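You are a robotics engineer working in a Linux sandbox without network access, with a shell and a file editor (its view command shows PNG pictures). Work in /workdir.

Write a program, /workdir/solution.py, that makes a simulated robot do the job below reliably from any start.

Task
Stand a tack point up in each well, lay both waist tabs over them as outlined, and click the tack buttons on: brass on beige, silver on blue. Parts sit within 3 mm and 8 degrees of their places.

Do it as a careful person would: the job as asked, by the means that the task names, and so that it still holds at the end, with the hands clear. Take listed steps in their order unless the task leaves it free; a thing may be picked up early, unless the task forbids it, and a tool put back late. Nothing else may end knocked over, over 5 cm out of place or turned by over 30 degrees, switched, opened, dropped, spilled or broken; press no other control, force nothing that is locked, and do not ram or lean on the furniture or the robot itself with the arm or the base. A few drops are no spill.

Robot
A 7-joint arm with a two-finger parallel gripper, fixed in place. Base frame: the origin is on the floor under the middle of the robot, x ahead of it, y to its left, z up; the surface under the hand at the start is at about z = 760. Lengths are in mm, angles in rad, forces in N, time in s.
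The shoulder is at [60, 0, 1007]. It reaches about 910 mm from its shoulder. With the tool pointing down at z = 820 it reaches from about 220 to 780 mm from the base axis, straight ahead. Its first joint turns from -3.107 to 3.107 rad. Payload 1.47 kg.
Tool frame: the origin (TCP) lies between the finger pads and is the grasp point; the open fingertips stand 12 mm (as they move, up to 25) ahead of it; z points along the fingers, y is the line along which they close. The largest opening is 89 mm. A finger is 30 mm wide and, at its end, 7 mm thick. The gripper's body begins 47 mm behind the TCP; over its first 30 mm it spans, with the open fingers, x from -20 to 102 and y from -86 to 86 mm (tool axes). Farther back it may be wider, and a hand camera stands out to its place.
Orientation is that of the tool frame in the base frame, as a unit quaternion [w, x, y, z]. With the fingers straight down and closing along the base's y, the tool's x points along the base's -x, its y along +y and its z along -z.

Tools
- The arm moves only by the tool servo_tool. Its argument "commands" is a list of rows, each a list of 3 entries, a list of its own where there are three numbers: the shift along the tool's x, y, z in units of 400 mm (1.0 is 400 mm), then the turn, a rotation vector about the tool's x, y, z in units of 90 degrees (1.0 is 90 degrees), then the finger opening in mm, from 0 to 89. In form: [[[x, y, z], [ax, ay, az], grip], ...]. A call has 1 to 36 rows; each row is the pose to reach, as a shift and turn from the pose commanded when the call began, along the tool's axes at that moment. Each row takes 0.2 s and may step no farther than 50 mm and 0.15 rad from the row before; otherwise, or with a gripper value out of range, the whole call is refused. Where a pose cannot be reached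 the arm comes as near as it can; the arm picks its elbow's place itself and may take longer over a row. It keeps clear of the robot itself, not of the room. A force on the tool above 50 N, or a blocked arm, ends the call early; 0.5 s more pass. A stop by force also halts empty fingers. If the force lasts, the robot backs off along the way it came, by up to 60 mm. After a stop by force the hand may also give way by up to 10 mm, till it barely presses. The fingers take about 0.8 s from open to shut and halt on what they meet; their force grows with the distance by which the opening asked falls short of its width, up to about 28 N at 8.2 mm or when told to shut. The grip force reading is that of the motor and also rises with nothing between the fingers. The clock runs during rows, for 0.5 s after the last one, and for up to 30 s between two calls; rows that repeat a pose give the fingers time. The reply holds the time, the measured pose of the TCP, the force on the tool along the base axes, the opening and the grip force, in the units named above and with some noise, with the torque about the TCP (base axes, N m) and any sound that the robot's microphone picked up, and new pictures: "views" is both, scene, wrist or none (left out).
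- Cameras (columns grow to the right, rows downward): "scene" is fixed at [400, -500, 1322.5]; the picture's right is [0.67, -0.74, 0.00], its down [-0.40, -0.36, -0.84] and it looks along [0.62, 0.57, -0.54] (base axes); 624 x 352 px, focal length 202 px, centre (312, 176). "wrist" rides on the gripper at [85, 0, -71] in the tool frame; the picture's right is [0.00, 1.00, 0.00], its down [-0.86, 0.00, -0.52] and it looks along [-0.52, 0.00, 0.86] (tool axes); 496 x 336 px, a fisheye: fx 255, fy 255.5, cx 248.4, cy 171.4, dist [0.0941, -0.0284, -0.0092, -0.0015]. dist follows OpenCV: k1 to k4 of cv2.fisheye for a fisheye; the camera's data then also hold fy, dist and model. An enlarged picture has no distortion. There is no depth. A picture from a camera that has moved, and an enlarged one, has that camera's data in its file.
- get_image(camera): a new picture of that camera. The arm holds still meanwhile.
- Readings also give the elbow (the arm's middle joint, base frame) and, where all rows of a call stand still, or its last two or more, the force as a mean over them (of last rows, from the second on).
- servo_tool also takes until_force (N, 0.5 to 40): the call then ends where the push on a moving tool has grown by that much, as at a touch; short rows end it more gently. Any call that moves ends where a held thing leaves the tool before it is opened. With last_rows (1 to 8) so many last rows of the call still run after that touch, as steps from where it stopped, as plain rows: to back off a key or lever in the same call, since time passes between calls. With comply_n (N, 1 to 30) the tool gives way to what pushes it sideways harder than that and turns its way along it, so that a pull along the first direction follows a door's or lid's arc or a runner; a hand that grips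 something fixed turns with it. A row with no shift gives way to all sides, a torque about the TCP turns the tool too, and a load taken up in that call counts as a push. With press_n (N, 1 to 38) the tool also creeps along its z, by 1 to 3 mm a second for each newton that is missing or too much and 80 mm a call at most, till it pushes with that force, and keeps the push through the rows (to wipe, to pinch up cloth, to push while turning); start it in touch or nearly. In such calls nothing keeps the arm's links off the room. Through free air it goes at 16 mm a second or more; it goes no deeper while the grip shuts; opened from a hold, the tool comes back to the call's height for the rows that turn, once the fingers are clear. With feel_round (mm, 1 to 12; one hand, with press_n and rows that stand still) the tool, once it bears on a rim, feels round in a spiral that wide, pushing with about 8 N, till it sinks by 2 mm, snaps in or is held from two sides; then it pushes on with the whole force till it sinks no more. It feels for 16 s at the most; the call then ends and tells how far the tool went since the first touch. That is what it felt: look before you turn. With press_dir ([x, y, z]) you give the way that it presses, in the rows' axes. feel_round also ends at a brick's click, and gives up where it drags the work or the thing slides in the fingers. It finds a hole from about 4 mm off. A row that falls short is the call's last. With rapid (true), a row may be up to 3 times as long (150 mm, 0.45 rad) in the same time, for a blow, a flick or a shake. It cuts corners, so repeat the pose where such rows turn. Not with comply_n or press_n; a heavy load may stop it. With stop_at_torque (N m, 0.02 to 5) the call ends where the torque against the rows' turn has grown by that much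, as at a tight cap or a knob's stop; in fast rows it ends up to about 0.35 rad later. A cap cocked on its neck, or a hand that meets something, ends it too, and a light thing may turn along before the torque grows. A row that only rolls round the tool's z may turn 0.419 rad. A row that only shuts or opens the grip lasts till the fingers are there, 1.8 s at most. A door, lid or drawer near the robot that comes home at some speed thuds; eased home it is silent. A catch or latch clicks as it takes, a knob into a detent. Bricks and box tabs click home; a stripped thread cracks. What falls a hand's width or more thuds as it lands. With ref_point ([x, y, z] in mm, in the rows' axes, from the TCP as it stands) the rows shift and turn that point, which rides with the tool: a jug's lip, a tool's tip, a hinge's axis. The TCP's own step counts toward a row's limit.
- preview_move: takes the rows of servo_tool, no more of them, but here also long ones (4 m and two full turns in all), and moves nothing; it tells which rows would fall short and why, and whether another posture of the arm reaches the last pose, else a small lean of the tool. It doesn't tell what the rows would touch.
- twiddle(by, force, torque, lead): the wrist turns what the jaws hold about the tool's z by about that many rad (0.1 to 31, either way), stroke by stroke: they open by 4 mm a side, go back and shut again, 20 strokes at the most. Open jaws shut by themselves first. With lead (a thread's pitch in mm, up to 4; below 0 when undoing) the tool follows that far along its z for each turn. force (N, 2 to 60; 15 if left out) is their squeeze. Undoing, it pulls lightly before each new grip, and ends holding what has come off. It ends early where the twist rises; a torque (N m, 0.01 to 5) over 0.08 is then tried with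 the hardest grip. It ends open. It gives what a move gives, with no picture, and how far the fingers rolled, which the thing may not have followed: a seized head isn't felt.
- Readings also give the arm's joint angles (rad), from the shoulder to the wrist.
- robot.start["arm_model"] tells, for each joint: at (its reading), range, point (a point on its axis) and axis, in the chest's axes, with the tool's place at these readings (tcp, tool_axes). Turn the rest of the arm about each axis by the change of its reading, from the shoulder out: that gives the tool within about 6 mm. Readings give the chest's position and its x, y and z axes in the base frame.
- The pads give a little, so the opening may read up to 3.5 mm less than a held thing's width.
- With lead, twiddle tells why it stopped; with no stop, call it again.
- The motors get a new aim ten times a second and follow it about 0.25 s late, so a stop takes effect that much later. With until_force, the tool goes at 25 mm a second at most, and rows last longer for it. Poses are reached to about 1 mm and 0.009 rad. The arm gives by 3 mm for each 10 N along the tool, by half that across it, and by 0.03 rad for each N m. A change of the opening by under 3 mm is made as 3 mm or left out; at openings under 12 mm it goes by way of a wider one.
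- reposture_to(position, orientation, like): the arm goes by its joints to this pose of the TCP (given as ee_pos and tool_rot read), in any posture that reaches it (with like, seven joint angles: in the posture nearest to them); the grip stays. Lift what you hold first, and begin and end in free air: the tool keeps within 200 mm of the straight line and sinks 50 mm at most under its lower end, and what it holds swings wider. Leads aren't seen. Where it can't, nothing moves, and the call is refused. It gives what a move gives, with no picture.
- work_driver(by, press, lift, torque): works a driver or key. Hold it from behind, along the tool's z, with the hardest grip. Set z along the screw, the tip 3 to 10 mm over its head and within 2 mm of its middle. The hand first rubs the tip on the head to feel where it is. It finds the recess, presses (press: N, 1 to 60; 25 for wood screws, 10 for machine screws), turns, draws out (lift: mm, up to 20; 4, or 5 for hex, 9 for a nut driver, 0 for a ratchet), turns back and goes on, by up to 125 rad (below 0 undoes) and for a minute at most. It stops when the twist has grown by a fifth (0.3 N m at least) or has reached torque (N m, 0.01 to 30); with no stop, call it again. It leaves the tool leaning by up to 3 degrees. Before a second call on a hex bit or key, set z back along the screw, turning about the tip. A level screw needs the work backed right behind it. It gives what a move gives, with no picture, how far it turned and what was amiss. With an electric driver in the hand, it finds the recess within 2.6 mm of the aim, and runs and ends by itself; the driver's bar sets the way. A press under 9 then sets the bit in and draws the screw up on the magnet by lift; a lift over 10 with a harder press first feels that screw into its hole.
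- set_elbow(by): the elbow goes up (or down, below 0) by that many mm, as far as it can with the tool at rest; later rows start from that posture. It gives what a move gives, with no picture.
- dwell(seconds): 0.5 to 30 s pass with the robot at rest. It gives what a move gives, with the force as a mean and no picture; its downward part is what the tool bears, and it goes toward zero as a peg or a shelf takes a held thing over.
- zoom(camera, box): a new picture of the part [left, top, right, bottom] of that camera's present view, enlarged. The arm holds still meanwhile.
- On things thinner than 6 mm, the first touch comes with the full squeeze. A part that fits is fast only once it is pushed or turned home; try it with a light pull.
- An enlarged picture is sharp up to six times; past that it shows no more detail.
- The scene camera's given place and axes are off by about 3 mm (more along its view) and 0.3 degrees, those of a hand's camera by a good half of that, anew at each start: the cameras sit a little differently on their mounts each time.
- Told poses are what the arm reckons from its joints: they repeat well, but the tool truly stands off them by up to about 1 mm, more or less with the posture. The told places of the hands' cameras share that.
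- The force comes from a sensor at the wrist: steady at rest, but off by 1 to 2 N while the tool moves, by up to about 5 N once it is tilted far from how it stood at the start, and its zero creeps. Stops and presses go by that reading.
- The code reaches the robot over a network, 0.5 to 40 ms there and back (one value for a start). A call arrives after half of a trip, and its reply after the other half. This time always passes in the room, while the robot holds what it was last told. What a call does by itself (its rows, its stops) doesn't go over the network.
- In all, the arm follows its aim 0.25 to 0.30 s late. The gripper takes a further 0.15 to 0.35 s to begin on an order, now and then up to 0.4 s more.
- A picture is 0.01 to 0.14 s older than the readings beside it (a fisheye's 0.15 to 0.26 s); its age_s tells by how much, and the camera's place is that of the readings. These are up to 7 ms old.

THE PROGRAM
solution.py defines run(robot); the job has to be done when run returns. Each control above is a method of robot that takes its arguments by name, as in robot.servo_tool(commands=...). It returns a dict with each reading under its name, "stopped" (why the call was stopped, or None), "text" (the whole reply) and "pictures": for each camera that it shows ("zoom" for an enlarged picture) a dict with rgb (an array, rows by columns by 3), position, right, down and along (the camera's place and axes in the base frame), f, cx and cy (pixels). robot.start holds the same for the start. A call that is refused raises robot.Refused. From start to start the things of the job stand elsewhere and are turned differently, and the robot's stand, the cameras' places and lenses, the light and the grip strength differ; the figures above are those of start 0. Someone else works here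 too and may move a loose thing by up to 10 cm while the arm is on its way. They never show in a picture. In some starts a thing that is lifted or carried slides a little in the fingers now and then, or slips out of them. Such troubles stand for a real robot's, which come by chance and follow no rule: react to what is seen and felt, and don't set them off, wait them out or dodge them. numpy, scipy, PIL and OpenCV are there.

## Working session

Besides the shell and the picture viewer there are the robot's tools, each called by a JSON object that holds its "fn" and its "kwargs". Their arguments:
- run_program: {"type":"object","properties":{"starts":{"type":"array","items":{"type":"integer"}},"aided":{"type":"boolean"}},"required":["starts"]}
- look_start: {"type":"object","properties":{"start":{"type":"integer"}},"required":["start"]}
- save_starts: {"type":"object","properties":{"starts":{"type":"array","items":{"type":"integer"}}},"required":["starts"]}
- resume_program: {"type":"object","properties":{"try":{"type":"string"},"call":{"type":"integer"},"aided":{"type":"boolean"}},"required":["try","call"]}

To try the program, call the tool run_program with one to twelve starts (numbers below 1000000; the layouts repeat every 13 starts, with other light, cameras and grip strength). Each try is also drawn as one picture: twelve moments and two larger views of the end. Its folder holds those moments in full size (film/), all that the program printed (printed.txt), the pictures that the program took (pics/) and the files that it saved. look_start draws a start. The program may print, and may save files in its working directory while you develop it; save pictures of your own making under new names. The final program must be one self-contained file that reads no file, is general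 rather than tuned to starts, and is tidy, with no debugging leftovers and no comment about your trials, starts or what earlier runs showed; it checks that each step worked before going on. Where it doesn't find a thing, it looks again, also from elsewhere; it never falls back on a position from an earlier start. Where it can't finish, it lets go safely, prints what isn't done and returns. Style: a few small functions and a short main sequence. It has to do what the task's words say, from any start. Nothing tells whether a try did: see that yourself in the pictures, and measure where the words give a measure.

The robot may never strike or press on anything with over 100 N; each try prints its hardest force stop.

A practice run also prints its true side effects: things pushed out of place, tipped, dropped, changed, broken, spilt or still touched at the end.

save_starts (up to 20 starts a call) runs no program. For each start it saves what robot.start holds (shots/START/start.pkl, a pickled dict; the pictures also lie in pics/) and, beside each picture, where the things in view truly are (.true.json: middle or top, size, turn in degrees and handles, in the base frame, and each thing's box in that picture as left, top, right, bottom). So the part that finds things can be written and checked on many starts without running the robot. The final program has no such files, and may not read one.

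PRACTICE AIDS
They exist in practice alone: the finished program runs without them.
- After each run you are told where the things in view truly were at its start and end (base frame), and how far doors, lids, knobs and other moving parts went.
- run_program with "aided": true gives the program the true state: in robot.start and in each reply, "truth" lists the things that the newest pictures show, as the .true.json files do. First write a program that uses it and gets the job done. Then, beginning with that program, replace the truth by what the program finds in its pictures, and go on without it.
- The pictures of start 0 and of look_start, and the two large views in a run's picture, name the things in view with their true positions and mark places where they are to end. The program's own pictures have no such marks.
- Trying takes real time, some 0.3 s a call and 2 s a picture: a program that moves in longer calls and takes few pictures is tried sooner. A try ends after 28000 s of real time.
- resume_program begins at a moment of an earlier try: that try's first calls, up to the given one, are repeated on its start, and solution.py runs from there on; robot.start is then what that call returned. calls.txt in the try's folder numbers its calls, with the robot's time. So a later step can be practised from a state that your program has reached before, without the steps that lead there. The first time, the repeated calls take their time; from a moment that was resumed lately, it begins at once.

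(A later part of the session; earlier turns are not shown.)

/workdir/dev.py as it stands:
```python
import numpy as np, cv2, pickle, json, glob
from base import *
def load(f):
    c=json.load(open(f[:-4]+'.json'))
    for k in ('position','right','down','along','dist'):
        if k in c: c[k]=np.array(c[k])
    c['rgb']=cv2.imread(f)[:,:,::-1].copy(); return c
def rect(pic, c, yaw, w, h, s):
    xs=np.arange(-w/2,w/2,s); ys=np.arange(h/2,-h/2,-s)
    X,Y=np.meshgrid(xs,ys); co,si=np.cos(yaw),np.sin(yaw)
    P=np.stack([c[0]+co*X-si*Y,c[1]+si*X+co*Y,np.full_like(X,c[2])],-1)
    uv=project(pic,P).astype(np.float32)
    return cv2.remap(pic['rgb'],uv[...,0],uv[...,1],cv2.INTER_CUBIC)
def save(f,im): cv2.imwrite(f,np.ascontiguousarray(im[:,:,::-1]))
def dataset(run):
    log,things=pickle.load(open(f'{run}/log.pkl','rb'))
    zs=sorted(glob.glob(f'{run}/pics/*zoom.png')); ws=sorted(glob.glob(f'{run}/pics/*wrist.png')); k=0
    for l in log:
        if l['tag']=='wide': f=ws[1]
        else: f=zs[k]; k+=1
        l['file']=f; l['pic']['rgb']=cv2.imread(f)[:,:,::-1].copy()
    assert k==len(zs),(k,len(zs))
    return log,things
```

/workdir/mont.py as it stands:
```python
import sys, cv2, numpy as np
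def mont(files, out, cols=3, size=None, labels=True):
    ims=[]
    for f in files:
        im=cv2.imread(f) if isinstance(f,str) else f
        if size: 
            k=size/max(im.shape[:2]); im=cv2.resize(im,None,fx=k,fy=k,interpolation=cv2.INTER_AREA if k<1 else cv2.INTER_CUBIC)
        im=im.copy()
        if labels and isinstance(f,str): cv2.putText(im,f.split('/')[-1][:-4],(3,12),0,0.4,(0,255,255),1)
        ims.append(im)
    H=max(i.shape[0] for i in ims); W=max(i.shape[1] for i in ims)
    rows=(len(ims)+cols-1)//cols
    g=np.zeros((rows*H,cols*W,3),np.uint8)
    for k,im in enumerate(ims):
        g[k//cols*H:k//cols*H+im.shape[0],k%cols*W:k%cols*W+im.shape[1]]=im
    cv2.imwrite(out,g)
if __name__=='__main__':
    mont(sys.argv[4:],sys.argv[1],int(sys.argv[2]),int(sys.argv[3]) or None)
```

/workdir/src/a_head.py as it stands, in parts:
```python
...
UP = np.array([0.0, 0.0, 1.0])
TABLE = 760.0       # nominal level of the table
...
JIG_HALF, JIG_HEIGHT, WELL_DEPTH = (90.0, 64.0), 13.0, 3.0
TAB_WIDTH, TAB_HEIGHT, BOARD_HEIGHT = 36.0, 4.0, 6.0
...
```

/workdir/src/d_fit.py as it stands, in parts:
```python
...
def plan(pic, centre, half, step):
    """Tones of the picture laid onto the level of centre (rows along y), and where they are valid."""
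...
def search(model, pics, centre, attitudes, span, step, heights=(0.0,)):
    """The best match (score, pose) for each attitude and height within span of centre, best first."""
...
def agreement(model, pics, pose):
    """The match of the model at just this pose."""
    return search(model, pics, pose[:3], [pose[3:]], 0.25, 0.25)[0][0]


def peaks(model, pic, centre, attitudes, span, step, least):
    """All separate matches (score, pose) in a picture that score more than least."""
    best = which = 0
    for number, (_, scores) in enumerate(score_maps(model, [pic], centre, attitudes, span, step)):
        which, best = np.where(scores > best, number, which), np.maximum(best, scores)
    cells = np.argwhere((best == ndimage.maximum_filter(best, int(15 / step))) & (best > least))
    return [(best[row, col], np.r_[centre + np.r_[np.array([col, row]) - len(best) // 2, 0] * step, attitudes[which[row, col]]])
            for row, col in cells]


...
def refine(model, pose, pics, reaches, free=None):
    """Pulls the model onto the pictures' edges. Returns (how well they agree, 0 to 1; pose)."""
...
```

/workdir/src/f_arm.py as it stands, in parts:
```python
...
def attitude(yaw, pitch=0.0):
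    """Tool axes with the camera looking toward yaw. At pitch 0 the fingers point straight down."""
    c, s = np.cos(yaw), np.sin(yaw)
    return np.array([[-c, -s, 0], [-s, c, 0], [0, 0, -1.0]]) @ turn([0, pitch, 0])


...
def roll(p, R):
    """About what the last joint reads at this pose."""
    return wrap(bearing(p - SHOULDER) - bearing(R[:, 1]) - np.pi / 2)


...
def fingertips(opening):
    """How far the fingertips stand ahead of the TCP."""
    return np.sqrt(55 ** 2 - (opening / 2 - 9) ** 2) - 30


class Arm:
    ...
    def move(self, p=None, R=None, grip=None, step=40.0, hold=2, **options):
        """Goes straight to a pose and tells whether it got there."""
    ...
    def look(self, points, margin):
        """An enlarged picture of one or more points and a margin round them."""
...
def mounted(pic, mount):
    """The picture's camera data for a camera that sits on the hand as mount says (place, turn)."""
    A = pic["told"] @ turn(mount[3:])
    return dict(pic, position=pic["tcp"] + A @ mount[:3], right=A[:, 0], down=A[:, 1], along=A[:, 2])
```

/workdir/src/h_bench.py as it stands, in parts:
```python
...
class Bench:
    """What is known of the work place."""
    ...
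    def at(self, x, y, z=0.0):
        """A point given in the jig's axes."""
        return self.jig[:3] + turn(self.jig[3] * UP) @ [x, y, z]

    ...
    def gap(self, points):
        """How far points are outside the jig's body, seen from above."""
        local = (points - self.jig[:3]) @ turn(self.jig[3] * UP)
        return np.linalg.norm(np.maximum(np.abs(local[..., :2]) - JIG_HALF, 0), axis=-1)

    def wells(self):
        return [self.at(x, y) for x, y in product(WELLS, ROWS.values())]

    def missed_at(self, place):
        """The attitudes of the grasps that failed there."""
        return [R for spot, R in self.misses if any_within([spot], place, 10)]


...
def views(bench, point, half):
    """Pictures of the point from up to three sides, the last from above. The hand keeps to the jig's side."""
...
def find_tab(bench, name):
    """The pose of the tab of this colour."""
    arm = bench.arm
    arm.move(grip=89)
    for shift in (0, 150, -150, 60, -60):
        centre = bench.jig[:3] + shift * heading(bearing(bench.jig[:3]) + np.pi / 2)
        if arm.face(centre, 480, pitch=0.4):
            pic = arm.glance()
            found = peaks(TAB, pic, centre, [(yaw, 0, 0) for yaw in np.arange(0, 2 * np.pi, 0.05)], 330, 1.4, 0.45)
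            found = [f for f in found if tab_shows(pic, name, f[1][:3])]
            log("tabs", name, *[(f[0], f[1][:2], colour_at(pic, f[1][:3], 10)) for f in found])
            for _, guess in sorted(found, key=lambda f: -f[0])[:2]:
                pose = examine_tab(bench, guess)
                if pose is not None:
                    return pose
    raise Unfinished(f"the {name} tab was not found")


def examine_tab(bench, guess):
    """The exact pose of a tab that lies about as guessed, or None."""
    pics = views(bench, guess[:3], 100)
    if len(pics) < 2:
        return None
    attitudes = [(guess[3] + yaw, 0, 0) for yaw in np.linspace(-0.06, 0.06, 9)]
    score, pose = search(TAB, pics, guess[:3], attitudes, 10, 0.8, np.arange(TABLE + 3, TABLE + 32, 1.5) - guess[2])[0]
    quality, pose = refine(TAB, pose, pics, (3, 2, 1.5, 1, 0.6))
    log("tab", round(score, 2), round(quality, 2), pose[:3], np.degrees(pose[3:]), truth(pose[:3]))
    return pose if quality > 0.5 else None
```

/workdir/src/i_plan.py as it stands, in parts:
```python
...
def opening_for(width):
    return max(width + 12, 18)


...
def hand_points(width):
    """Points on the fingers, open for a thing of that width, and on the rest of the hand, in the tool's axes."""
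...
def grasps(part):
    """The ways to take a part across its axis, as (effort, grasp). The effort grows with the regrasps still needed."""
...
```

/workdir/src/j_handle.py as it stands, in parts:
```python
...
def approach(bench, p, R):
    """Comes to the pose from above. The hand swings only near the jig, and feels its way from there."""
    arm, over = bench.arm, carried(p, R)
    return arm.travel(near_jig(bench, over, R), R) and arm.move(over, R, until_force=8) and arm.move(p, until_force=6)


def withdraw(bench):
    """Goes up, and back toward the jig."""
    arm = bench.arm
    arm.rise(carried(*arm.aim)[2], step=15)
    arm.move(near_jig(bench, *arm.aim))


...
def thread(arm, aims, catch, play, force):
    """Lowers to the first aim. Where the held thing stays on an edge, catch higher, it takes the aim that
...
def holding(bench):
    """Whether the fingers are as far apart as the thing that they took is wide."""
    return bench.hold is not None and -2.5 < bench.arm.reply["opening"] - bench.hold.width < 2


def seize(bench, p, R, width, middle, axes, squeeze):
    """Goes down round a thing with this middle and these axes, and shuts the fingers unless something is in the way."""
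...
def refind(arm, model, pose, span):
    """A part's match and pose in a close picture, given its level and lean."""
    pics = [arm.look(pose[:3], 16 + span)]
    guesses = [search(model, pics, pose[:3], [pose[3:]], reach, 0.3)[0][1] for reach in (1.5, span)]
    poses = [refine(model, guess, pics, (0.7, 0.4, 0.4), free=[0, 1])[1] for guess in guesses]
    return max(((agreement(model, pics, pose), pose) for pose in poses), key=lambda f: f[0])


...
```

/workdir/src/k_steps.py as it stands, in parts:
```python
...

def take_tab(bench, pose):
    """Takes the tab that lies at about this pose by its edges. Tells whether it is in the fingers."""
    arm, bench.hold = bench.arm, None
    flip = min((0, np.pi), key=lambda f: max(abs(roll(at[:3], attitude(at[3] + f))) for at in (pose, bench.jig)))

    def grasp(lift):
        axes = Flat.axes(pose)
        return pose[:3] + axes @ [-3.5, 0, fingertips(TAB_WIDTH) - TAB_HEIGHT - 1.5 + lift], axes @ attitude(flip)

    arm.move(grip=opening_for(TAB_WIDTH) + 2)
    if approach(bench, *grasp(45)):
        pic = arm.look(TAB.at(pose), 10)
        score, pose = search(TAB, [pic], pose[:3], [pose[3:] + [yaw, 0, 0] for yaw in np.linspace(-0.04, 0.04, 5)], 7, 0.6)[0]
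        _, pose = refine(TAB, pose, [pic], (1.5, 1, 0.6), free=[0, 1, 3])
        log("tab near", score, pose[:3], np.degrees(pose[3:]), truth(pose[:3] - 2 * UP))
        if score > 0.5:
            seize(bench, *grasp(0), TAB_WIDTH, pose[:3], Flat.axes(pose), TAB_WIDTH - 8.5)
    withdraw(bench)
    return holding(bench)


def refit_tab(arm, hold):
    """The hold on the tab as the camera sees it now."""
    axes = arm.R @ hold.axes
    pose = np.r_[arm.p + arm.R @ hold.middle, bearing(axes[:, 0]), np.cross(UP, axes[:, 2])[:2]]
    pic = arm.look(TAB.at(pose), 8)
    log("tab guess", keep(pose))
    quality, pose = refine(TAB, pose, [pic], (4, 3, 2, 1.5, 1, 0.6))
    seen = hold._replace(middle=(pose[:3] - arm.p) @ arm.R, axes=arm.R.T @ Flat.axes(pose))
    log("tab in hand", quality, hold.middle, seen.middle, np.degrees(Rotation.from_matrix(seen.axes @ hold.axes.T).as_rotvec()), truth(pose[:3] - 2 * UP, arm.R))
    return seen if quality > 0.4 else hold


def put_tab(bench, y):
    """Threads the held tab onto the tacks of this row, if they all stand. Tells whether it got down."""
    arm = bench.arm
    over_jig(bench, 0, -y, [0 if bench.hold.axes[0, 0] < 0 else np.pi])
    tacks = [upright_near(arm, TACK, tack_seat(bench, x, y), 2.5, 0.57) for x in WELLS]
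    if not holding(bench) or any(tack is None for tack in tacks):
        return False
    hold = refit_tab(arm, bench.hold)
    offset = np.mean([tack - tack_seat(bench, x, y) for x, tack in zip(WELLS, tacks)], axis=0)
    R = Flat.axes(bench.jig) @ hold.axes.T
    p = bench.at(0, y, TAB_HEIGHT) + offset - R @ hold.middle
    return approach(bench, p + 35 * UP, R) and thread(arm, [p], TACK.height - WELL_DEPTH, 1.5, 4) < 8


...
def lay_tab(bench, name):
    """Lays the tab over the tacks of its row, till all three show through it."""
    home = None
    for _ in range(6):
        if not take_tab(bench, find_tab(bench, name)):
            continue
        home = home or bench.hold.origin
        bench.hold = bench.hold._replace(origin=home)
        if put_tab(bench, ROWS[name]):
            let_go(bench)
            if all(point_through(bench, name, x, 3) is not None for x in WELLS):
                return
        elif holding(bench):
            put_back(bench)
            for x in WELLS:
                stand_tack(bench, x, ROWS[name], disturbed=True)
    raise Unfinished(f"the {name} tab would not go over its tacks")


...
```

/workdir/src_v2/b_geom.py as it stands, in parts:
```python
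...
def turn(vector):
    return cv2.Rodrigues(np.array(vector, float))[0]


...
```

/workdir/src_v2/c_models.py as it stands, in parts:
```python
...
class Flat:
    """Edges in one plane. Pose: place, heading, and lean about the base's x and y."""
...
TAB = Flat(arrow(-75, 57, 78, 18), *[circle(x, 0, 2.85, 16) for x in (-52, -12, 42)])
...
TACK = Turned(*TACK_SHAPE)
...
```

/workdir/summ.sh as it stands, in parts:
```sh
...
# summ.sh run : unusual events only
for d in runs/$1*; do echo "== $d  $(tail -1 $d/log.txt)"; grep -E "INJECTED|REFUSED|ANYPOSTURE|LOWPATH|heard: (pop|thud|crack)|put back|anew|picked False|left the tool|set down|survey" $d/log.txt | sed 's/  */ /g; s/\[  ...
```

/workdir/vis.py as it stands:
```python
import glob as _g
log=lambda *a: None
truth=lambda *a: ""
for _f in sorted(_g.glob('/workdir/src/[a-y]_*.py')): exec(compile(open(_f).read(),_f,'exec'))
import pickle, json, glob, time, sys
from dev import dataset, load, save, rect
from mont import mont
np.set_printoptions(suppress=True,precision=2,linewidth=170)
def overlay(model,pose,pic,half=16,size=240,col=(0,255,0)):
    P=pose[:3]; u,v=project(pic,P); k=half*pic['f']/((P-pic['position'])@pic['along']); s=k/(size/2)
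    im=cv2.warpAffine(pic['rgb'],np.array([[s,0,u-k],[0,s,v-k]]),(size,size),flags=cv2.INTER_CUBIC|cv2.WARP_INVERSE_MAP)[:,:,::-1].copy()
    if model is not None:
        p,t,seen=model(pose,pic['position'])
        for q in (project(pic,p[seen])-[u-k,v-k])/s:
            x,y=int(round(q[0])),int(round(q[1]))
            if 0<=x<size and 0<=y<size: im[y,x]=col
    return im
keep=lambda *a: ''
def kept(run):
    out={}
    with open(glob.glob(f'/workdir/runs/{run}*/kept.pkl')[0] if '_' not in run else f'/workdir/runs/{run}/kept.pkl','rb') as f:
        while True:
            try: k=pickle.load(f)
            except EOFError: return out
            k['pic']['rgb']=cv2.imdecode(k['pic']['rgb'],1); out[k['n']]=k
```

```bash
cd /workdir && cat >> vis.py <<'EOF'
import re
_mounts={}
def pics_between(run,a,b,tag='zoom'):
    if run not in _mounts:
        with open(f'/workdir/runs/{run}/kept.pkl','rb') as f: pic=pickle.load(f)['pic']
        A=np.c_[pic['right'],pic['down'],pic['along']]
        m=np.r_[(pic['position']-pic['tcp'])@A,Rotation.from_matrix(pic['told'].T@A).as_rotvec()]
        l=[l for l in open(f'/workdir/runs/{run}/log.txt') if ' cal [' in l][-1]
        _mounts[run]=m,m[:3]-np.array(l.split('[')[1].split(']')[0].split(),float)
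    m,told_mount=_mounts[run]; out=[]
    for n in range(a,b+1):
        for f in glob.glob(f'/workdir/runs/{run}/pics/{n:03d}_{tag}.png'):
            p=load(f); told=np.c_[p['right'],p['down'],p['along']]
            out.append(mounted(dict(p,tcp=p['position']-told@told_mount,told=told),m))
    return out
EOF
cat > t_tab.py <<'EOF'
from vis import *
cases=[('024_start52',930,940,(384.1,551.5),-38),('024_start52',920,930,(340.7,510.9),-45),('024_start56',577,587,(171.9,586),6),('024_start56',567,577,(187.3,500.7),-45),('024_start62',755,765,(361,470.7),-2),('024_start53',430,440,(294.5,560.8),20)]
ims=[]
for run,a,b,xy,yaw in cases:
    pics=pics_between(run,a+1,b); print(run,len(pics))
    ims.append(np.hstack([overlay(None,np.r_[xy,780],p,half=100,size=330) for p in pics[:3]]))
cv2.imwrite('v/a.png',np.vstack(ims[:3]+ims[4:5]))
EOF
python3 t_tab.py; awk '$1>=500 && $1<=560' runs/024_start53/log.txt | grep -E "INJ|tab" | sed 's/  */ /g; s/\[ /[/g' | cut -c1-200
```

```text
024_start52 5
024_start52 2
024_start56 3
024_start56 1
024_start62 2
024_start53 3
 504 724 INJECTED tab 0.54 [274.5 512.59 855.05]
 516 737 tabs blue (0.65 [279.1 508.82] [-0.47 -0.29])
 526 750 tab 0.49 0.30 [283.06 508.71 777.07] [358.83 -1.14 -1.79] T:blue [-0.1 -0.7 8.9] tilt 18 yaw -2.0
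 529 753 tabs blue (0.70 [282.55 505.72] [-0.43 -0.28])
 539 765 tab 0.49 0.28 [283.03 508.53 777.41] [358.96 -1.81 -2.01] T:blue [-0. -0.5 8.6] tilt 18 yaw -2.0
 542 770 tabs blue (0.53 [380.65 504.92] [-0.25 -0.1 ])
 552 785 tab 0.39 0.33 [382.9 503.31 770.05] [132.71 6.87 -7.33] T:none
 555 788 tabs blue (0.80 [280.48 507.02] [-0.45 -0.29])Traceback (most recent call last):
  File "/workdir/t_tab.py", line 7, in <module>
    cv2.imwrite('v/a.png',np.vstack(ims[:3]+ims[4:5]))
                          ~~~~~~~~~^^^^^^^^^^^^^^^^^^
    return _nx.concatenate(arrs, 0, dtype=dtype, casting=casting)
           ~~~~~~~~~~~~~~~^^^^^^^^^^^^^^^^^^^^^^^^^^^^^^^^^^^^^^^
ValueError: all the input array dimensions except for the concatenation axis must match exactly, but along dimension 1, the array at index 0 has size 990 and the array at index 1 has size 660
```

View /workdir/v/a.png

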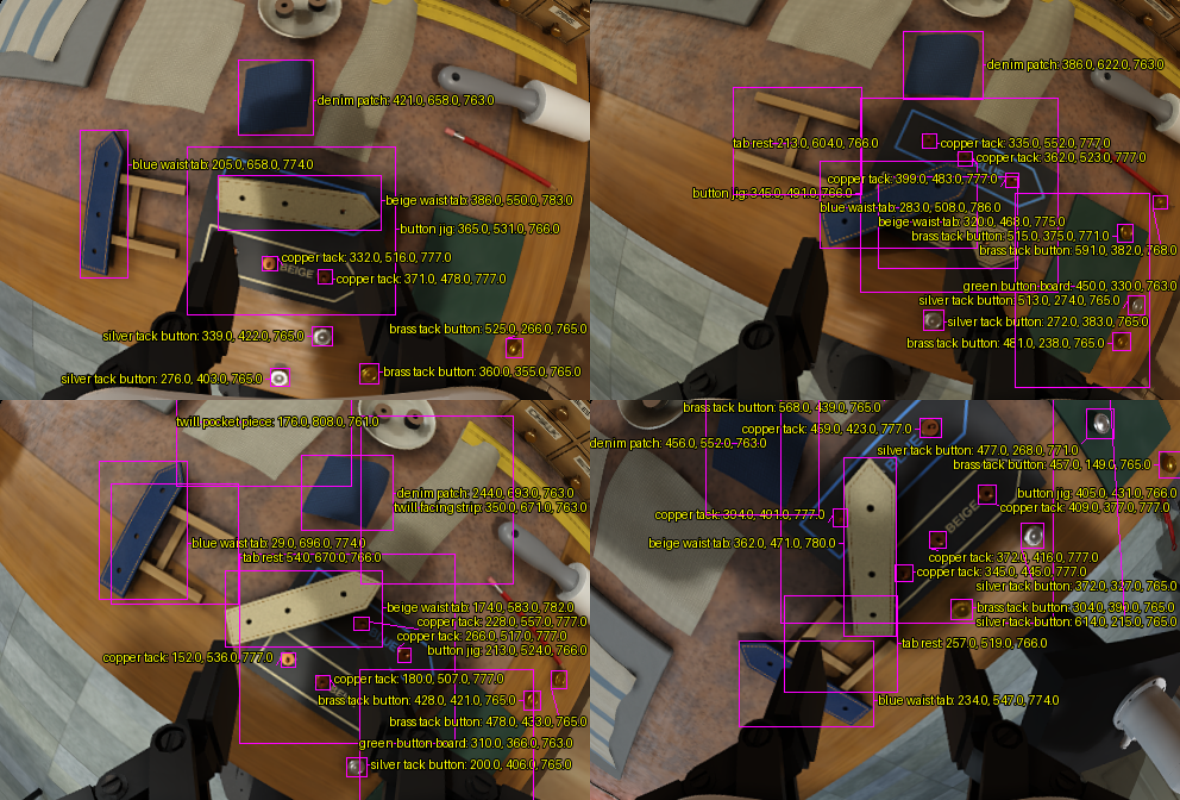

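```bash
cd /workdir && sed -n '918,945p' runs/024_start52/calls.txt | cut -c1-110; ls runs/024_start52/pics | grep png | sort -n | awk -F_ '$1>=900 && $1<=1000' | tr '\n' ' '
```

```text
918 1481.4 s reposture_to
919 1482.9 s dwell
920 1483.0 s get_image
921 1486.2 s servo_tool
922 1489.1 s reposture_to
923 1490.6 s dwell
924 1490.7 s zoom
925 1493.4 s reposture_to
926 1494.9 s dwell
927 1495.0 s zoom
928 1497.0 s reposture_to
929 1498.5 s dwell
930 1498.5 s zoom
931 1499.9 s servo_tool
932 1501.8 s reposture_to
933 1503.3 s dwell
934 1503.4 s zoom
935 1505.7 s reposture_to
936 1507.3 s dwell
937 1507.3 s zoom
938 1509.7 s reposture_to
939 1511.3 s dwell
940 1511.3 s zoom
941 1513.6 s reposture_to
942 1515.1 s dwell
943 1515.2 s get_image
944 1518.5 s servo_tool
945 1521.4 s reposture_to
901_zoom.png 904_zoom.png 907_zoom.png 908_zoom.png 914_zoom.png 923_zoom.png 924_zoom.png 932_zoom.png 933_zoom.png 936_zoom.png 937_zoom.png 940_zoom.png 941_zoom.png 947_wrist.png 951_zoom.png 954_zoom.png 957_zoom.png 963_zoom.png 975_zoom.png 977_zoom.png 978_zoom.png 979_zoom.png 985_wrist.png 989_zoom.png 992_zoom.png 995_zoom.png 999_zoom.png 
```

```bash
cd /workdir && cat > t_tab.py <<'EOF'
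from vis import *
cases=[('024_start52',(384.1,551.5),-38),('024_start52',(340.7,510.9),-45),('024_start53',(279.1,508.8),-2),('024_start56',(171.9,586),6),('024_start56',(187.3,500.7),-45),('024_start62',(361,470.7),-2),('024_start53',(294.5,560.8),20)]
for run,xy,yaw in cases:
    out=[]
    for f in sorted(glob.glob(f'runs/{run}/pics/*_zoom.json'),key=lambda f:int(f.split('/')[-1].split('_')[0])):
        c={k:np.array(v) for k,v in json.load(open(f)).items()}
        d=np.r_[xy,773]-c['position']
        if np.linalg.norm(np.cross(d,c['along']))<15 and 560<c['f']<950 and np.linalg.norm(d)>270: out.append(f.split('/')[-1].split('_')[0])
    print(run,xy,*out[:14])
EOF
python3 t_tab.py; for s in 52 53 56 62; do ls runs/024_start$s/pics | grep wrist.png | sort -n | tr '\n' ' ' | sed 's/_wrist.png//g'; echo; done
```

```text
024_start52 (384.1, 551.5) 999 1002 1005 1022 1025 1028 1046 1049 1052 1069 1072 1075 1092 1096
024_start52 (340.7, 510.9) 989 992 995 1012 1015 1018 1036 1039 1042 1059 1062 1065 1082 1085
024_start53 (279.1, 508.8) 572 575 578 585 588 591 612 615 618 625 628 632
024_start56 (171.9, 586) 635 638 641 658 661 664 682 685 688 705 709 712 729 732
024_start56 (187.3, 500.7) 541 576 579 582 624 627 631 648 651 654 672 675 678 695
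024_start62 (361, 470.7) 819 822 825 846 849 852 872 875 878 883 886 889 896 899
024_start53 (294.5, 560.8) 482 485 489
000 005 739 947 985 1008 1031 1055 1078 
000 005 429 478 529 568 581 594 608 621 
000 005 008 572 620 644 668 691 715 
000 005 777 815 842 868 892 918 945 
```

```bash
cd /workdir && cat > t_tab.py <<'EOF'
from vis import *
cases=[('024_start52',999,(384.1,551.5),-38),('024_start52',1022,(386.5,549.7),-38),('024_start52',989,(340.7,510.9),-45),('024_start53',572,(279.1,508.8),-2),('024_start53',585,(282.5,505.7),-2),('024_start56',635,(171.9,586),6),('024_start56',624,(187.3,500.7),-45),('024_start62',819,(361,470.7),-2),('024_start53',482,(294.5,560.8),20)]
def leaning(yaw,roll,pitch): return np.r_[yaw,(turn(yaw*UP)@[roll,pitch,0])[:2]]
def lean_of(pose): return np.r_[pose[4:],0]@turn(pose[3]*UP)
ims=[]
for run,n,xy,yaw in cases:
    pics=pics_between(run,n,n+7); t=time.time()
    guess=np.r_[xy,773,np.radians(yaw)+0.02,0,0]
    att=[leaning(guess[3]+y,r,p) for y,r,p in product(np.linspace(-.05,.05,5),np.linspace(-.6,.6,11),np.linspace(-.2,.2,9))]
    found=search(TAB,pics,guess[:3],att,12,1.2,np.arange(TABLE+3,TABLE+40,2)-guess[2]); t1=time.time()-t
    print(run,n,len(pics),'%.1f s'%t1)
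    res=[]
    for s,pose in found[:3]:
        q,p=refine(TAB,pose,pics,(2,1.5,1,0.6)); a=search(TAB,pics,p[:3],[p[3:]],.8,.8)[0][0]
        res.append((a,p))
        print('   %.2f -> q %.2f a %.2f %.2f'%(s,q,a,agreement(TAB,pics,p)),p[:3],np.degrees(p[3]).round(1),np.degrees(lean_of(p)[:2]).round(1),np.degrees(lean_of(pose)[:2]).round(1), np.median(plan(pics[-1],p[:3],10,1.25)[0],axis=(0,1)))
    p=max(res,key=lambda r:r[0])[1]
    ims.append(np.hstack([overlay(TAB,p,pic,half=100,size=400) for pic in pics[:3]]))
cv2.imwrite('v/a.png',np.vstack([ims[0],ims[3],ims[5]]))
EOF
python3 t_tab.py
```

```text
024_start52 999 3 4.4 s
   0.62 -> q 0.46 a 0.93 0.76 [385.31 551.51 784.05] -38.1 [21.5 -0.8] [20.6 -2.9] [4.8  0.32 0.38]
   0.62 -> q 0.40 a 0.67 0.50 [385.28 551.96 782.57] -37.5 [16.8 -4.7] [20.6 -5.7] [4.8  0.32 0.38]
   0.61 -> q 0.39 a 0.78 0.57 [385.01 551.3  783.08] -37.0 [25.5 -3.4] [27.5 -5.7] [4.8  0.32 0.38]
024_start52 1022 3 4.4 s
   0.62 -> q 0.46 a 0.92 0.82 [384.73 551.74 785.3 ] -38.2 [22.1 -1.2] [20.6 -2.9] [4.72 0.32 0.38]
   0.62 -> q 0.40 a 0.73 0.59 [385.61 551.18 782.21] -37.1 [22.7 -3.5] [20.6 -5.7] [4.72 0.32 0.38]
   0.62 -> q 0.46 a 0.80 0.61 [384.97 550.99 783.18] -37.3 [26.6 -3. ] [27.5 -5.7] [4.72 0.32 0.38]
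024_start52 989 3 4.6 s
   0.74 -> q 0.31 a 0.55 0.35 [341.93 508.91 772.92] -44.5 [8.7 2. ] [0. 0.] [3.82 0.26 0.18]
   0.72 -> q 0.35 a 0.49 0.34 [341.89 509.85 771.34] -45.1 [10.8  1.2] [ 6.9 -0. ] [3.83 0.26 0.19]
   0.71 -> q 0.32 a 0.60 0.39 [342.37 508.63 776.11] -44.8 [-3.   1.2] [0. 0.] [3.83 0.26 0.16]
024_start53 572 3 4.7 s
   0.70 -> q 0.38 a 0.78 0.63 [282.23 508.68 786.94] -2.5 [-11.4  -9.5] [-13.8  -8.6] [ 4.31 -0.47 -0.3 ]
   0.70 -> q 0.49 a 0.79 0.71 [282.5  508.51 785.63] -2.2 [ -7.3 -10.4] [-6.9 -8.6] [ 4.31 -0.47 -0.3 ]
   0.69 -> q 0.64 a 0.95 0.93 [282.21 508.65 788.2 ] -3.2 [-12.7 -12.8] [-20.6 -11.5] [ 4.31 -0.47 -0.3 ]
024_start53 585 3 4.6 s
   0.72 -> q 0.48 a 0.92 0.85 [282.11 508.89 787.6 ] -2.6 [-12.  -12.4] [-13.8 -11.5] [ 4.29 -0.47 -0.3 ]
   0.71 -> q 0.36 a 0.79 0.68 [282.48 508.66 786.12] -2.6 [-13.   -9.7] [-13.8  -8.6] [ 4.3  -0.47 -0.3 ]
   0.71 -> q 0.42 a 0.82 0.74 [282.41 508.18 785.86] -3.1 [-12.2 -10.4] [-13.8  -8.6] [ 4.3  -0.47 -0.3 ]
024_start56 635 3 4.3 s
   0.76 -> q 0.77 a 0.96 0.95 [172.36 584.54 783.34] 4.4 [-12.9 -11.3] [-6.9 -8.6] [5.44 0.15 0.22]
   0.75 -> q 0.77 a 0.96 0.95 [172.36 584.54 783.34] 4.4 [-12.9 -11.2] [-13.8  -8.6] [5.44 0.15 0.22]
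   0.74 -> q 0.77 a 0.96 0.95 [172.36 584.54 783.34] 4.4 [-12.9 -11.3] [-6.9 -8.6] [5.44 0.15 0.22]
024_start56 624 3 4.2 s
   0.72 -> q 0.45 a 0.65 0.39 [189.57 501.52 776.02] -45.2 [-9.5 -0.1] [-6.9  0. ] [4.42 0.12 0.08]
   0.72 -> q 0.45 a 0.64 0.40 [189.45 501.66 776.02] -45.2 [-9.7 -0.1] [-6.9  0. ] [4.42 0.12 0.08]
   0.72 -> q 0.45 a 0.65 0.40 [189.56 501.53 775.99] -45.2 [-9.6 -0.1] [0. 0.] [4.42 0.12 0.08]
024_start62 819 3 4.3 s
   0.79 -> q 0.77 a 0.97 0.95 [361.19 470.44 781.89] -2.2 [-6.2 -6.3] [-6.9 -5.7] [4.97 0.1  0.25]
   0.79 -> q 0.77 a 0.97 0.95 [361.19 470.44 781.88] -2.2 [-6.2 -6.3] [-6.9 -2.9] [4.97 0.1  0.25]
   0.76 -> q 0.75 a 0.97 0.95 [361.19 470.43 781.66] -2.2 [-5.8 -6. ] [-0.  -2.9] [4.97 0.1  0.25]
024_start53 482 3 4.3 s
   0.87 -> q 0.52 a 0.95 0.89 [295.89 559.41 777.68] 19.8 [0.6 0.2] [0. 0.] [5.01 0.26 0.37]
   0.86 -> q 0.53 a 0.95 0.89 [295.9  559.4  777.69] 19.8 [0.6 0.2] [0. 0.] [5.01 0.26 0.36]
   0.85 -> q 0.53 a 0.95 0.89 [295.9 559.4 777.7] 19.8 [0.7 0.2] [6.9 0. ] [5.01 0.26 0.36]
```

View /workdir/v/a.png

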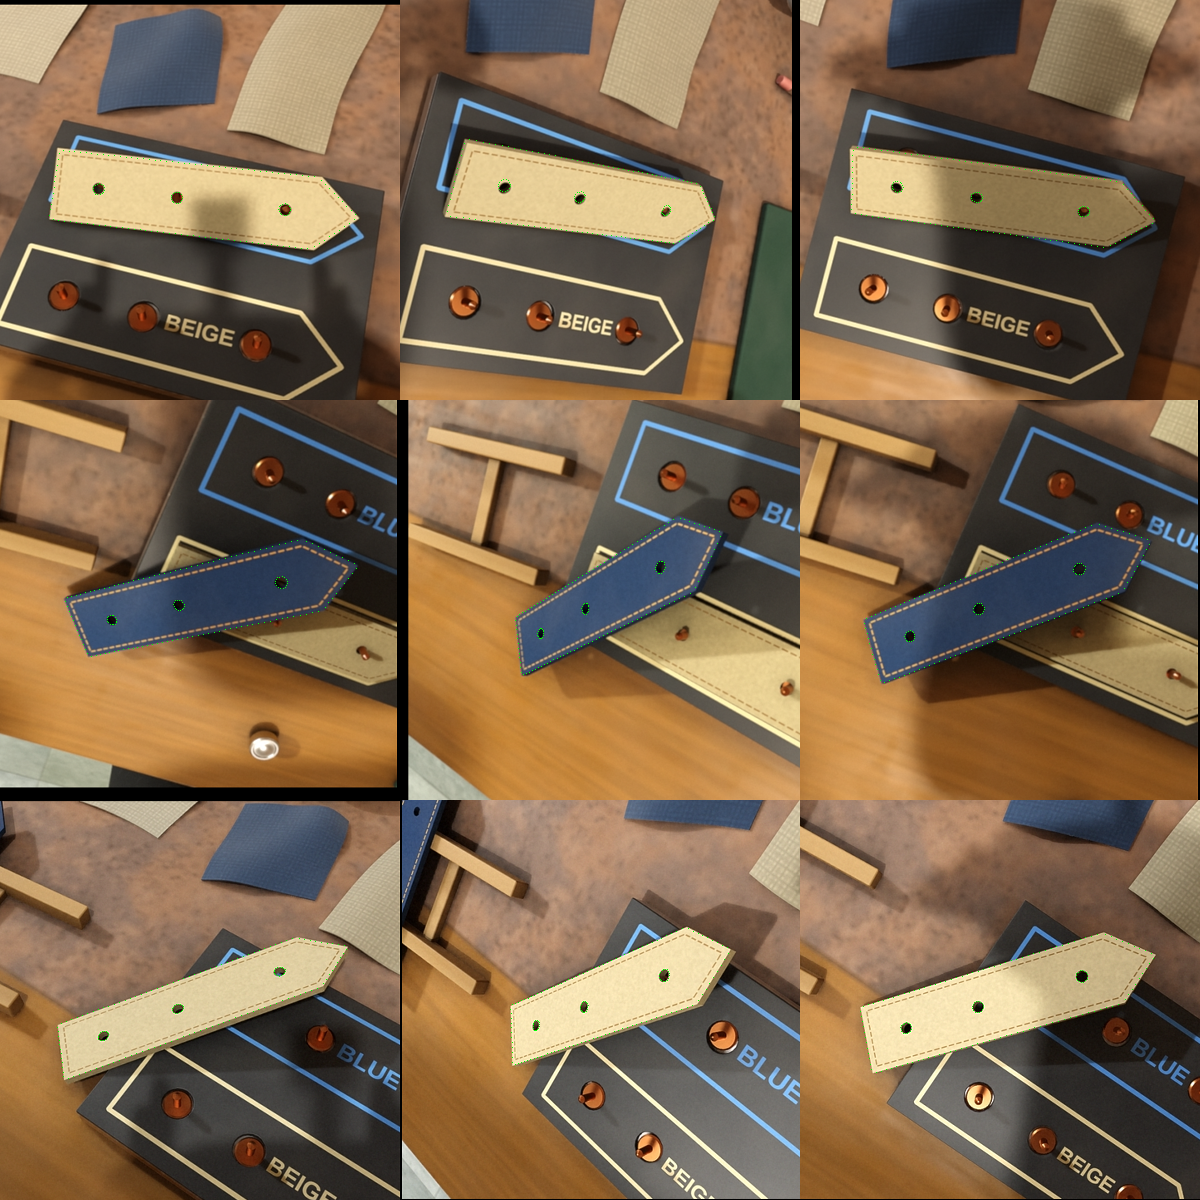

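```bash
cd /workdir && cat > t_tab.py <<'EOF'
from vis import *
cases=[('024_start52',999,(384.1,551.5),-38),('024_start52',1022,(386.5,549.7),-38),('024_start52',1046,(386.5,549.7),-38),('024_start52',989,(340.7,510.9),-45),('024_start53',572,(279.1,508.8),-2),('024_start53',585,(282.5,505.7),-2),('024_start53',612,(280.5,507),-2),('024_start56',635,(171.9,586),6),('024_start56',624,(187.3,500.7),-45),('024_start62',819,(361,470.7),-2),('024_start53',482,(294.5,560.8),20)]
def lean_of(pose): return np.r_[pose[4:],0]@turn(pose[3]*UP)
def fit_tab(pics,pose):
    pose=np.r_[pose[:2],TABLE+20,pose[3:]]
    for scale,step in ((1,1.0),(0.3,0.7)):
        changes=product(np.linspace(-.05,.05,5),np.linspace(-.55,.55,9),np.linspace(-.25,.25,9))
        att=[pose[3:]+scale*np.r_[y,(turn(pose[3]*UP)@[r,p,0])[:2]] for y,r,p in changes]
        found=search(TAB,pics,pose[:3],att,12*scale,step,scale*np.linspace(-17,17,18))
        poses=[refine(TAB,p,pics,(1.5,1,0.6,0.6))[1] for _,p in found[:4]]
        sc=[agreement(TAB,pics,p) for p in poses]
        pose=poses[np.argmax(sc)]
        print('     ',np.round(sc,2),pose[:3],np.degrees(pose[3]).round(1),np.degrees(lean_of(pose)[:2]).round(1))
    return pose
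for run,n,xy,yaw in cases:
    pics=pics_between(run,n,n+7); t=time.time()
    print(run,n)
    fit_tab(pics,np.r_[xy,773,np.radians(yaw)+0.02,0,0]); print('   %.1f s'%(time.time()-t))
EOF
python3 t_tab.py
```

```text
024_start52 999
      [0.78 0.85 0.81 0.67] [385.25 551.43 785.02] -38.2 [24.1 -0.2]
      [0.85 0.84 0.83 0.82] [385.27 551.44 784.97] -38.1 [24.  -0.2]
   12.9 s
024_start52 1022
      [0.86 0.8  0.74 0.83] [385.5  551.52 784.96] -38.1 [21.6 -0. ]
      [0.87 0.89 0.85 0.86] [384.89 550.89 785.77] -38.0 [28.2  0. ]
   12.3 s
024_start52 1046
      [0.85 0.82 0.82 0.83] [385.27 551.44 784.84] -38.1 [23.1 -0.1]
      [0.86 0.85 0.85 0.86] [385.18 551.35 785.06] -37.9 [24.2 -0.1]
   12.0 s
024_start52 989
      [0.39 0.34 0.38 0.33] [340.92 507.16 776.44] -45.5 [7.8 0. ]
      [0.35 0.39 0.34 0.33] [341.74 508.61 774.55] -44.2 [3.2 0.5]
   10.6 s
024_start53 572
      [0.93 0.79 0.93 0.94] [282.24 508.64 788.3 ] -3.1 [-12.2 -12.8]
      [0.94 0.93 0.94 0.94] [282.24 508.65 788.31] -3.1 [-12.3 -12.8]
   11.6 s
024_start53 585
      [0.92 0.78 0.91 0.92] [282.28 508.63 788.46] -3.2 [-12.7 -12.9]
      [0.92 0.92 0.92 0.92] [282.3  508.64 788.49] -3.2 [-12.7 -12.9]
   12.3 s
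024_start53 612
      [0.92 0.91 0.92 0.88] [282.18 508.66 788.28] -3.2 [-12.4 -12.8]
      [0.92 0.92 0.92 0.92] [282.21 508.66 788.33] -3.1 [-12.2 -12.8]
   11.9 s
024_start56 635
      [0.95 0.95 0.95 0.95] [172.36 584.54 783.34] 4.4 [-13.  -11.2]
      [0.95 0.95 0.95 0.95] [172.37 584.54 783.35] 4.4 [-12.9 -11.2]
   11.8 s
024_start56 624
      [0.34 0.41 0.37 0.39] [190.32 500.24 775.23] -45.6 [-10.    0.8]
      [0.39 0.39 0.39 0.38] [190.2  500.85 775.86] -45.2 [-9.5  0.2]
   11.9 s
024_start62 819
      [0.95 0.95 0.95 0.95] [361.19 470.44 781.89] -2.2 [-6.2 -6.3]
      [0.95 0.95 0.95 0.95] [361.19 470.44 781.88] -2.2 [-6.2 -6.3]
   12.1 s
024_start53 482
      [0.89 0.89 0.87 0.87] [295.88 559.44 777.69] 19.8 [0.8 0.2]
      [0.89 0.89 0.89 0.89] [295.89 559.42 777.71] 19.8 [0.8 0.2]
   12.0 s
```

```bash
cd /workdir && cp -r src src_v3 && python3 - <<'EOF'
import re
p='src/h_bench.py'; s=open(p).read()
a=s.index('def examine_tab'); 
s=s[:a]+'''def examine_tab(bench, guess):
    """The exact pose of a tab that lies about as guessed, level or leaning, or None."""
    pics = views(bench, guess[:3], 100)
    if len(pics) < 2:
        return None
    attitudes = [(guess[3] + yaw, *(turn(guess[3] * UP) @ [across, along, 0])[:2])
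                 for yaw, across, along in product(np.linspace(-0.05, 0.05, 5), np.linspace(-0.55, 0.55, 9), np.linspace(-0.25, 0.25, 9))]
    found = search(TAB, pics, np.r_[guess[:2], TABLE + 20], attitudes, 12, 1.0, np.linspace(-17, 17, 18))
    score, pose = best_of(TAB, pics, [refine(TAB, pose, pics, (1.5, 1, 0.6, 0.6))[1] for _, pose in found[:4]])
    log("tab", round(score, 2), pose[:3], np.degrees(pose[3:]), truth(pose[:3]))
    return pose if score > 0.62 else None
'''
s=s.replace("for _, guess in sorted(found, key=lambda f: -f[0])[:2]:","for _, guess in sorted(found, key=lambda f: -f[0])[:3]:")
s=s.replace('''    def missed_at(self, place):''','''    def level(self, points):
        """How high the table, the jig and the tacks in it stand at these points."""
        at_tack = np.linalg.norm((points[:, None] - self.wells())[..., :2], axis=2).min(1) < 5
        return self.jig[2] - JIG_HEIGHT * (self.gap(points) > 0) + (TACK.height - WELL_DEPTH) * at_tack

    def missed_at(self, place):''')
open(p,'w').write(s)

p='src/d_fit.py'; s=open(p).read()
s=s.replace('''def peaks(model''','''def best_of(model, pics, poses):
    """The pose that matches best, as (score, pose)."""
    return max(((agreement(model, pics, pose), pose) for pose in poses), key=lambda f: f[0])


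def peaks(model''')
open(p,'w').write(s)

p='src/j_handle.py'; s=open(p).read()
s=s.replace('''    poses = [refine(model, guess, pics, (0.7, 0.4, 0.4), free=[0, 1])[1] for guess in guesses]
    return max(((agreement(model, pics, pose), pose) for pose in poses), key=lambda f: f[0])
''','''    return best_of(model, pics, [refine(model, guess, pics, (0.7, 0.4, 0.4), free=[0, 1])[1] for guess in guesses])
''')
open(p,'w').write(s)

p='src/k_steps.py'; s=open(p).read()
a=s.index('def take_tab'); b=s.index('def refit_tab')
s=s[:a]+'''def tab_grasp(pose, x, flip):
    """The tool's pose to take a tab by its edges at x along it, and its width between the pads.
    The hand leans only a little to the side, so that the lower finger gets down to its edge."""
    axes = Flat.axes(pose)
    lean = np.arcsin(axes[2, 1])
    askew = lean - np.clip(lean, -0.1, 0.1)
    R = axes @ turn([-askew, 0, 0]) @ attitude(flip)
    depth = (TAB_HEIGHT + TAB_WIDTH * abs(np.sin(askew))) / 2 + 1.5
    p = pose[:3] + axes @ [x, 0, -TAB_HEIGHT / 2] + (depth - fingertips(TAB_WIDTH)) * R[:, 2]
    return p, R, TAB_WIDTH * np.cos(askew) + TAB_HEIGHT * abs(np.sin(askew))


def choose_tab_grasp(bench, pose, home):
    """Where along the tab and which way round to take it: near its middle, but clear of the tacks and of failed grasps."""
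    flip = min((0, np.pi), key=lambda f: max(abs(roll(at[:3], attitude(at[3] + f))) for at in (pose, home, bench.jig)))

    def cost(x):
        p, R, _ = tab_grasp(pose, x, flip)
        points = p + hand_points(TAB_WIDTH) @ R.T
        repeats = sum(np.exp(-np.sum((p - place) ** 2) / 15 ** 2) for place, _ in bench.misses)
        return np.clip((bench.level(points) - points[:, 2]).max(), 3, 8) + 0.04 * abs(x + 3.5) + 3 * repeats

    return min(np.arange(-58.5, 42, 5), key=cost), flip


def take_tab(bench, pose, home):
    """Takes up the tab that lies at about this pose; if it has to be put back, it goes to home.
    Tells whether it is in the fingers."""
    arm, bench.hold = bench.arm, None
    x, flip = choose_tab_grasp(bench, pose, home)
    p, R, width = tab_grasp(pose, x, flip)
    arm.move(grip=opening_for(TAB_WIDTH) + 2)
    if approach(bench, p - 45 * R[:, 2], R):
        pic = arm.look(TAB.at(pose), 10)
        score, pose = search(TAB, [pic], pose[:3], [pose[3:] + [yaw, 0, 0] for yaw in np.linspace(-0.04, 0.04, 5)], 7, 0.6)[0]
        _, pose = refine(TAB, pose, [pic], (1.5, 1, 0.6), free=[0, 1, 3])
        log("tab near", score, x, width, pose[:3], np.degrees(pose[3:]), truth(pose[:3] - 2 * UP))
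        if score > 0.5:
            seize(bench, *tab_grasp(pose, x, flip), pose[:3], Flat.axes(pose), width - 8.5)
    withdraw(bench)
    if holding(bench):
        bench.hold = bench.hold._replace(origin=tab_grasp(home, x, flip)[:2])
    else:
        bench.misses.append((p, R))
    return holding(bench)


'''+s[b:]
s=s.replace('''    """Threads the held tab onto the tacks of this row, if they all stand. Tells whether it got down."""''','''    """Threads the held tab onto the tacks of this row, if they all stand and it isn't held askew. Tells whether it got down."""''')
s=s.replace('''    return approach(bench, p + 35 * UP, R) and thread(''','''    return abs(R[2, 1]) < 0.1 and approach(bench, p + 35 * UP, R) and thread(''')
s=s.replace('''    for _ in range(6):
        if not take_tab(bench, find_tab(bench, name)):
            continue
        home = home or bench.hold.origin
        bench.hold = bench.hold._replace(origin=home)
''','''    for _ in range(12):
        pose = find_tab(bench, name)
        if home is None or (np.linalg.norm(pose[4:]) < 0.06 and bench.gap(pose[:3]) > 20):
            home = np.r_[pose[:4], 0, 0]
        if not take_tab(bench, pose, home):
            continue
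''')
open(p,'w').write(s)
EOF
cat > t_tab2.py <<'EOF'
from vis import *
class B(Bench):
    def __init__(s,jig): Bench.__init__(s,None); s.jig=np.r_[jig,0,0]
def P(x,y,z,yaw,r,p): yaw=np.radians(yaw); return np.r_[x,y,z,yaw,(turn(yaw*UP)@np.radians([r,p,0]))[:2]]
for jig,pose in [((365.9,531.9,773.3,5.49),P(384.9,550.9,785.8,-38,28,0)),((346.1,490.6,773.4,5.46),P(282.2,508.6,788.3,-3.1,-12.3,-12.8)),((213,524,773.1,5.49),P(172.4,584.5,783.3,4.4,-13,-11)),((405.7,429.9,773.2,5.46),P(361.2,470.4,781.9,-2.2,-6.2,-6.3)),((405.7,429.9,773.2,5.46),P(234,547,776,-45,0,0))]:
    b=B(jig)
    for k in range(4):
        x,flip=choose_tab_grasp(b,pose,pose); p,R,w=tab_grasp(pose,x,flip); pts=p+hand_points(36)@R.T
        corners=pose[:3]+np.array([[x,-18,-4],[x,18,-4],[x,-18,0],[x,18,0]])@Flat.axes(pose).T
        print(x,round(flip,1),p,'w %.1f'%w,'clash %.1f'%(b.level(pts)-pts[:,2]).max(),R[2],(fingertips(36)-((corners-p)@R)[:,2]),((corners-p)@R)[:,1]); b.misses.append((p,R))
    print()
EOF
python3 t_tab2.py
```

```text
-3.5 0 [381.86 552.7  797.9 ] w 34.8 clash 3.8 [ 0.   0.1 -1. ] [ 1.65 15.29  5.35 18.99] [-15.9   17.42 -17.42  15.9 ]
21.5 0 [401.56 537.31 797.9 ] w 34.8 clash 3.8 [ 0.   0.1 -1. ] [ 1.65 15.29  5.35 18.99] [-15.9   17.42 -17.42  15.9 ]
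-28.5 0 [362.16 568.09 797.9 ] w 34.8 clash 3.8 [ 0.   0.1 -1. ] [ 1.65 15.29  5.35 18.99] [-15.9   17.42 -17.42  15.9 ]
-53.5 0 [342.46 583.48 797.9 ] w 34.8 clash 3.8 [ 0.   0.1 -1. ] [ 1.65 15.29  5.35 18.99] [-15.9   17.42 -17.42  15.9 ]

-3.5 3.1 [275.17 510.35 803.8 ] w 36.2 clash 0.6 [ 0.22  0.1  -0.97] [5.57 1.51 9.54 5.49] [ 18.11 -17.66  17.66 -18.11]
21.5 3.1 [299.55 509.62 809.29] w 36.2 clash -4.1 [ 0.22  0.1  -0.97] [5.57 1.51 9.54 5.49] [ 18.11 -17.66  17.66 -18.11]
-28.5 3.1 [250.79 511.07 798.3 ] w 36.2 clash 1.4 [ 0.22  0.1  -0.97] [5.57 1.51 9.54 5.49] [ 18.11 -17.66  17.66 -18.11]
-53.5 3.1 [226.41 511.8  792.81] w 36.2 clash -0.8 [ 0.22  0.1  -0.97] [5.57 1.51 9.54 5.49] [ 18.11 -17.66  17.66 -18.11]

-3.5 0 [165.74 585.32 798.8 ] w 36.2 clash 1.4 [-0.19 -0.1  -0.98] [6.02 1.52 9.99 5.48] [-18.11  17.61 -17.61  18.11]
21.5 0 [190.17 587.74 803.53] w 36.2 clash 0.2 [-0.19 -0.1  -0.98] [6.02 1.52 9.99 5.48] [-18.11  17.61 -17.61  18.11]
-18.5 0 [151.08 583.86 795.96] w 36.2 clash 2.7 [-0.19 -0.1  -0.98] [6.02 1.52 9.99 5.48] [-18.11  17.61 -17.61  18.11]
41.5 0 [209.71 589.68 807.31] w 36.2 clash -2.7 [-0.19 -0.1  -0.98] [6.02 1.52 9.99 5.48] [-18.11  17.61 -17.61  18.11]

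-38.5 3.1 [320.98 473.56 796.09] w 36.0 clash 2.0 [ 0.11  0.1  -0.99] [1.79 1.5  5.79 5.5 ] [ 18.02 -17.98  17.98 -18.02]
-58.5 3.1 [301.12 474.2  793.9 ] w 36.0 clash 2.4 [ 0.11  0.1  -0.99] [1.79 1.5  5.79 5.5 ] [ 18.02 -17.98  17.98 -18.02]
-38.5 3.1 [320.98 473.56 796.09] w 36.0 clash 2.0 [ 0.11  0.1  -0.99] [1.79 1.5  5.79 5.5 ] [ 18.02 -17.98  17.98 -18.02]
-3.5 3.1 [355.76 472.43 799.93] w 36.0 clash 9.2 [ 0.11  0.1  -0.99] [1.79 1.5  5.79 5.5 ] [ 18.02 -17.98  17.98 -18.02]

-3.5 0 [231.53 549.47 794.76] w 36.0 clash -9.6 [ 0.  0. -1.] [1.5 1.5 5.5 5.5] [-18.  18. -18.  18.]
-28.5 0 [213.85 567.15 794.76] w 36.0 clash -9.6 [ 0.  0. -1.] [1.5 1.5 5.5 5.5] [-18.  18. -18.  18.]
21.5 0 [249.2  531.8  794.76] w 36.0 clash -9.6 [ 0.  0. -1.] [1.5 1.5 5.5 5.5] [-18.  18. -18.  18.]
-53.5 0 [196.17 584.83 794.76] w 36.0 clash -9.6 [ 0.  0. -1.] [1.5 1.5 5.5 5.5] [-18.  18. -18.  18.]
```

```bash
cd /workdir && for s in 52 53 56 62; do n=$(grep "INJECTED tab" runs/024_start$s/log.txt | tail -1 | awk '{print $1}'); awk -v a=$n '$1>=a && $1<=a+9' runs/024_start$s/log.txt | sed 's/  */ /g' | cut -c1-100 | head -4;  sed -n "$((n+4)),$((n+10))p" runs/024_start$s/calls.txt | tr '\n' ';'; echo; done
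python3 - <<'EOF'
from vis import *
for s in (52,53,56,62):
    run=f'024_start{s}'; pics_between(run,0,0); K=kept(run); k=[k for k in K.values() if len(k['data'])==1 and len(k['data'][0])==6 and k['data'][0][4]==0][-1]
    print(s,_mounts[run][0].round(4).tolist() if False else __import__('vis')._mounts[run][0].round(4).tolist(),k['data'][0].round(4).tolist())
EOF
```

```text
 908 1471 INJECTED tab 0.90 [376.62 561.09 855.02]
 911 1474 jig 0.76 0.66 [-0.2 0.13] -0.02
 911 1474 jigpic #58
 912 1474 upright 15 -inf 0.84 [-0.48 0.42 0. ] T:copper [-1.2 -1.1 -0.8] tilt 0 #59
912 1473.8 s zoom;913 1473.9 s zoom;914 1474.0 s zoom;915 1476.0 s servo_tool;916 1477.4 s servo_tool;917 1478.6 s servo_tool;918 1481.4 s reposture_to;
 504 724 INJECTED tab 0.54 [274.5 512.59 855.05]
 507 728 jig 0.70 0.59 [ 0.08 -0.32] -0.02
 507 728 jigpic #54
 508 728 upright 15 -inf 0.67 [ 0.28 -0.38 0. ] T:copper [-1. 0.1 -1. ] tilt 0 #55
508 727.7 s zoom;509 727.8 s zoom;510 727.8 s zoom;511 730.0 s servo_tool;512 731.4 s servo_tool;513 732.5 s servo_tool;514 735.3 s reposture_to;
 555 865 INJECTED tab 0.46 [161.47 585.27 854.89]
 558 868 jig 0.76 0.72 [-0.39 -0.15] 0.00
 558 868 jigpic #44
 559 868 upright 15 -inf 0.82 [-0.39 0.01 0. ] T:copper [ 0.2 -1.5 -0.6] tilt 0 #45
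559 868.7 s zoom;560 868.8 s zoom;561 868.9 s zoom;562 871.2 s servo_tool;563 872.6 s servo_tool;564 873.8 s servo_tool;565 876.9 s reposture_to;
 743 1160 INJECTED tab 0.46 [350.9 474.27 854.95]
 746 1163 jig 0.80 0.73 [-0.33 0.07] 0.08
 746 1163 jigpic #54
 747 1163 upright 15 -inf 0.77 [-0.24 0.05 0. ] T:copper [-0.5 -0. -0.7] tilt 0 #55
747 1163.3 s zoom;748 1163.4 s zoom;749 1163.5 s zoom;750 1165.5 s servo_tool;751 1166.9 s servo_tool;752 1168.0 s servo_tool;753 1170.7 s reposture_to;
52 [-0.0615, -34.1545, -104.9781, -0.0019, 0.0011, 0.0008] [366.1013, 531.7697, 773.3419, 5.49, 0.0, 0.0]
53 [0.171, -36.5188, -103.9375, -0.0017, -0.0012, 0.0003] [346.2175, 490.9455, 773.4533, 5.4582, 0.0, 0.0]
56 [0.7831, -37.4829, -104.0166, 0.0029, 0.0003, 0.0041] [212.8994, 524.6091, 773.1435, 5.4927, 0.0, 0.0]
62 [0.0326, -36.1229, -105.4194, 0.0003, 0.0005, 0.0014] [406.1537, 430.0675, 773.1677, 5.4611, 0.0, 0.0]
```

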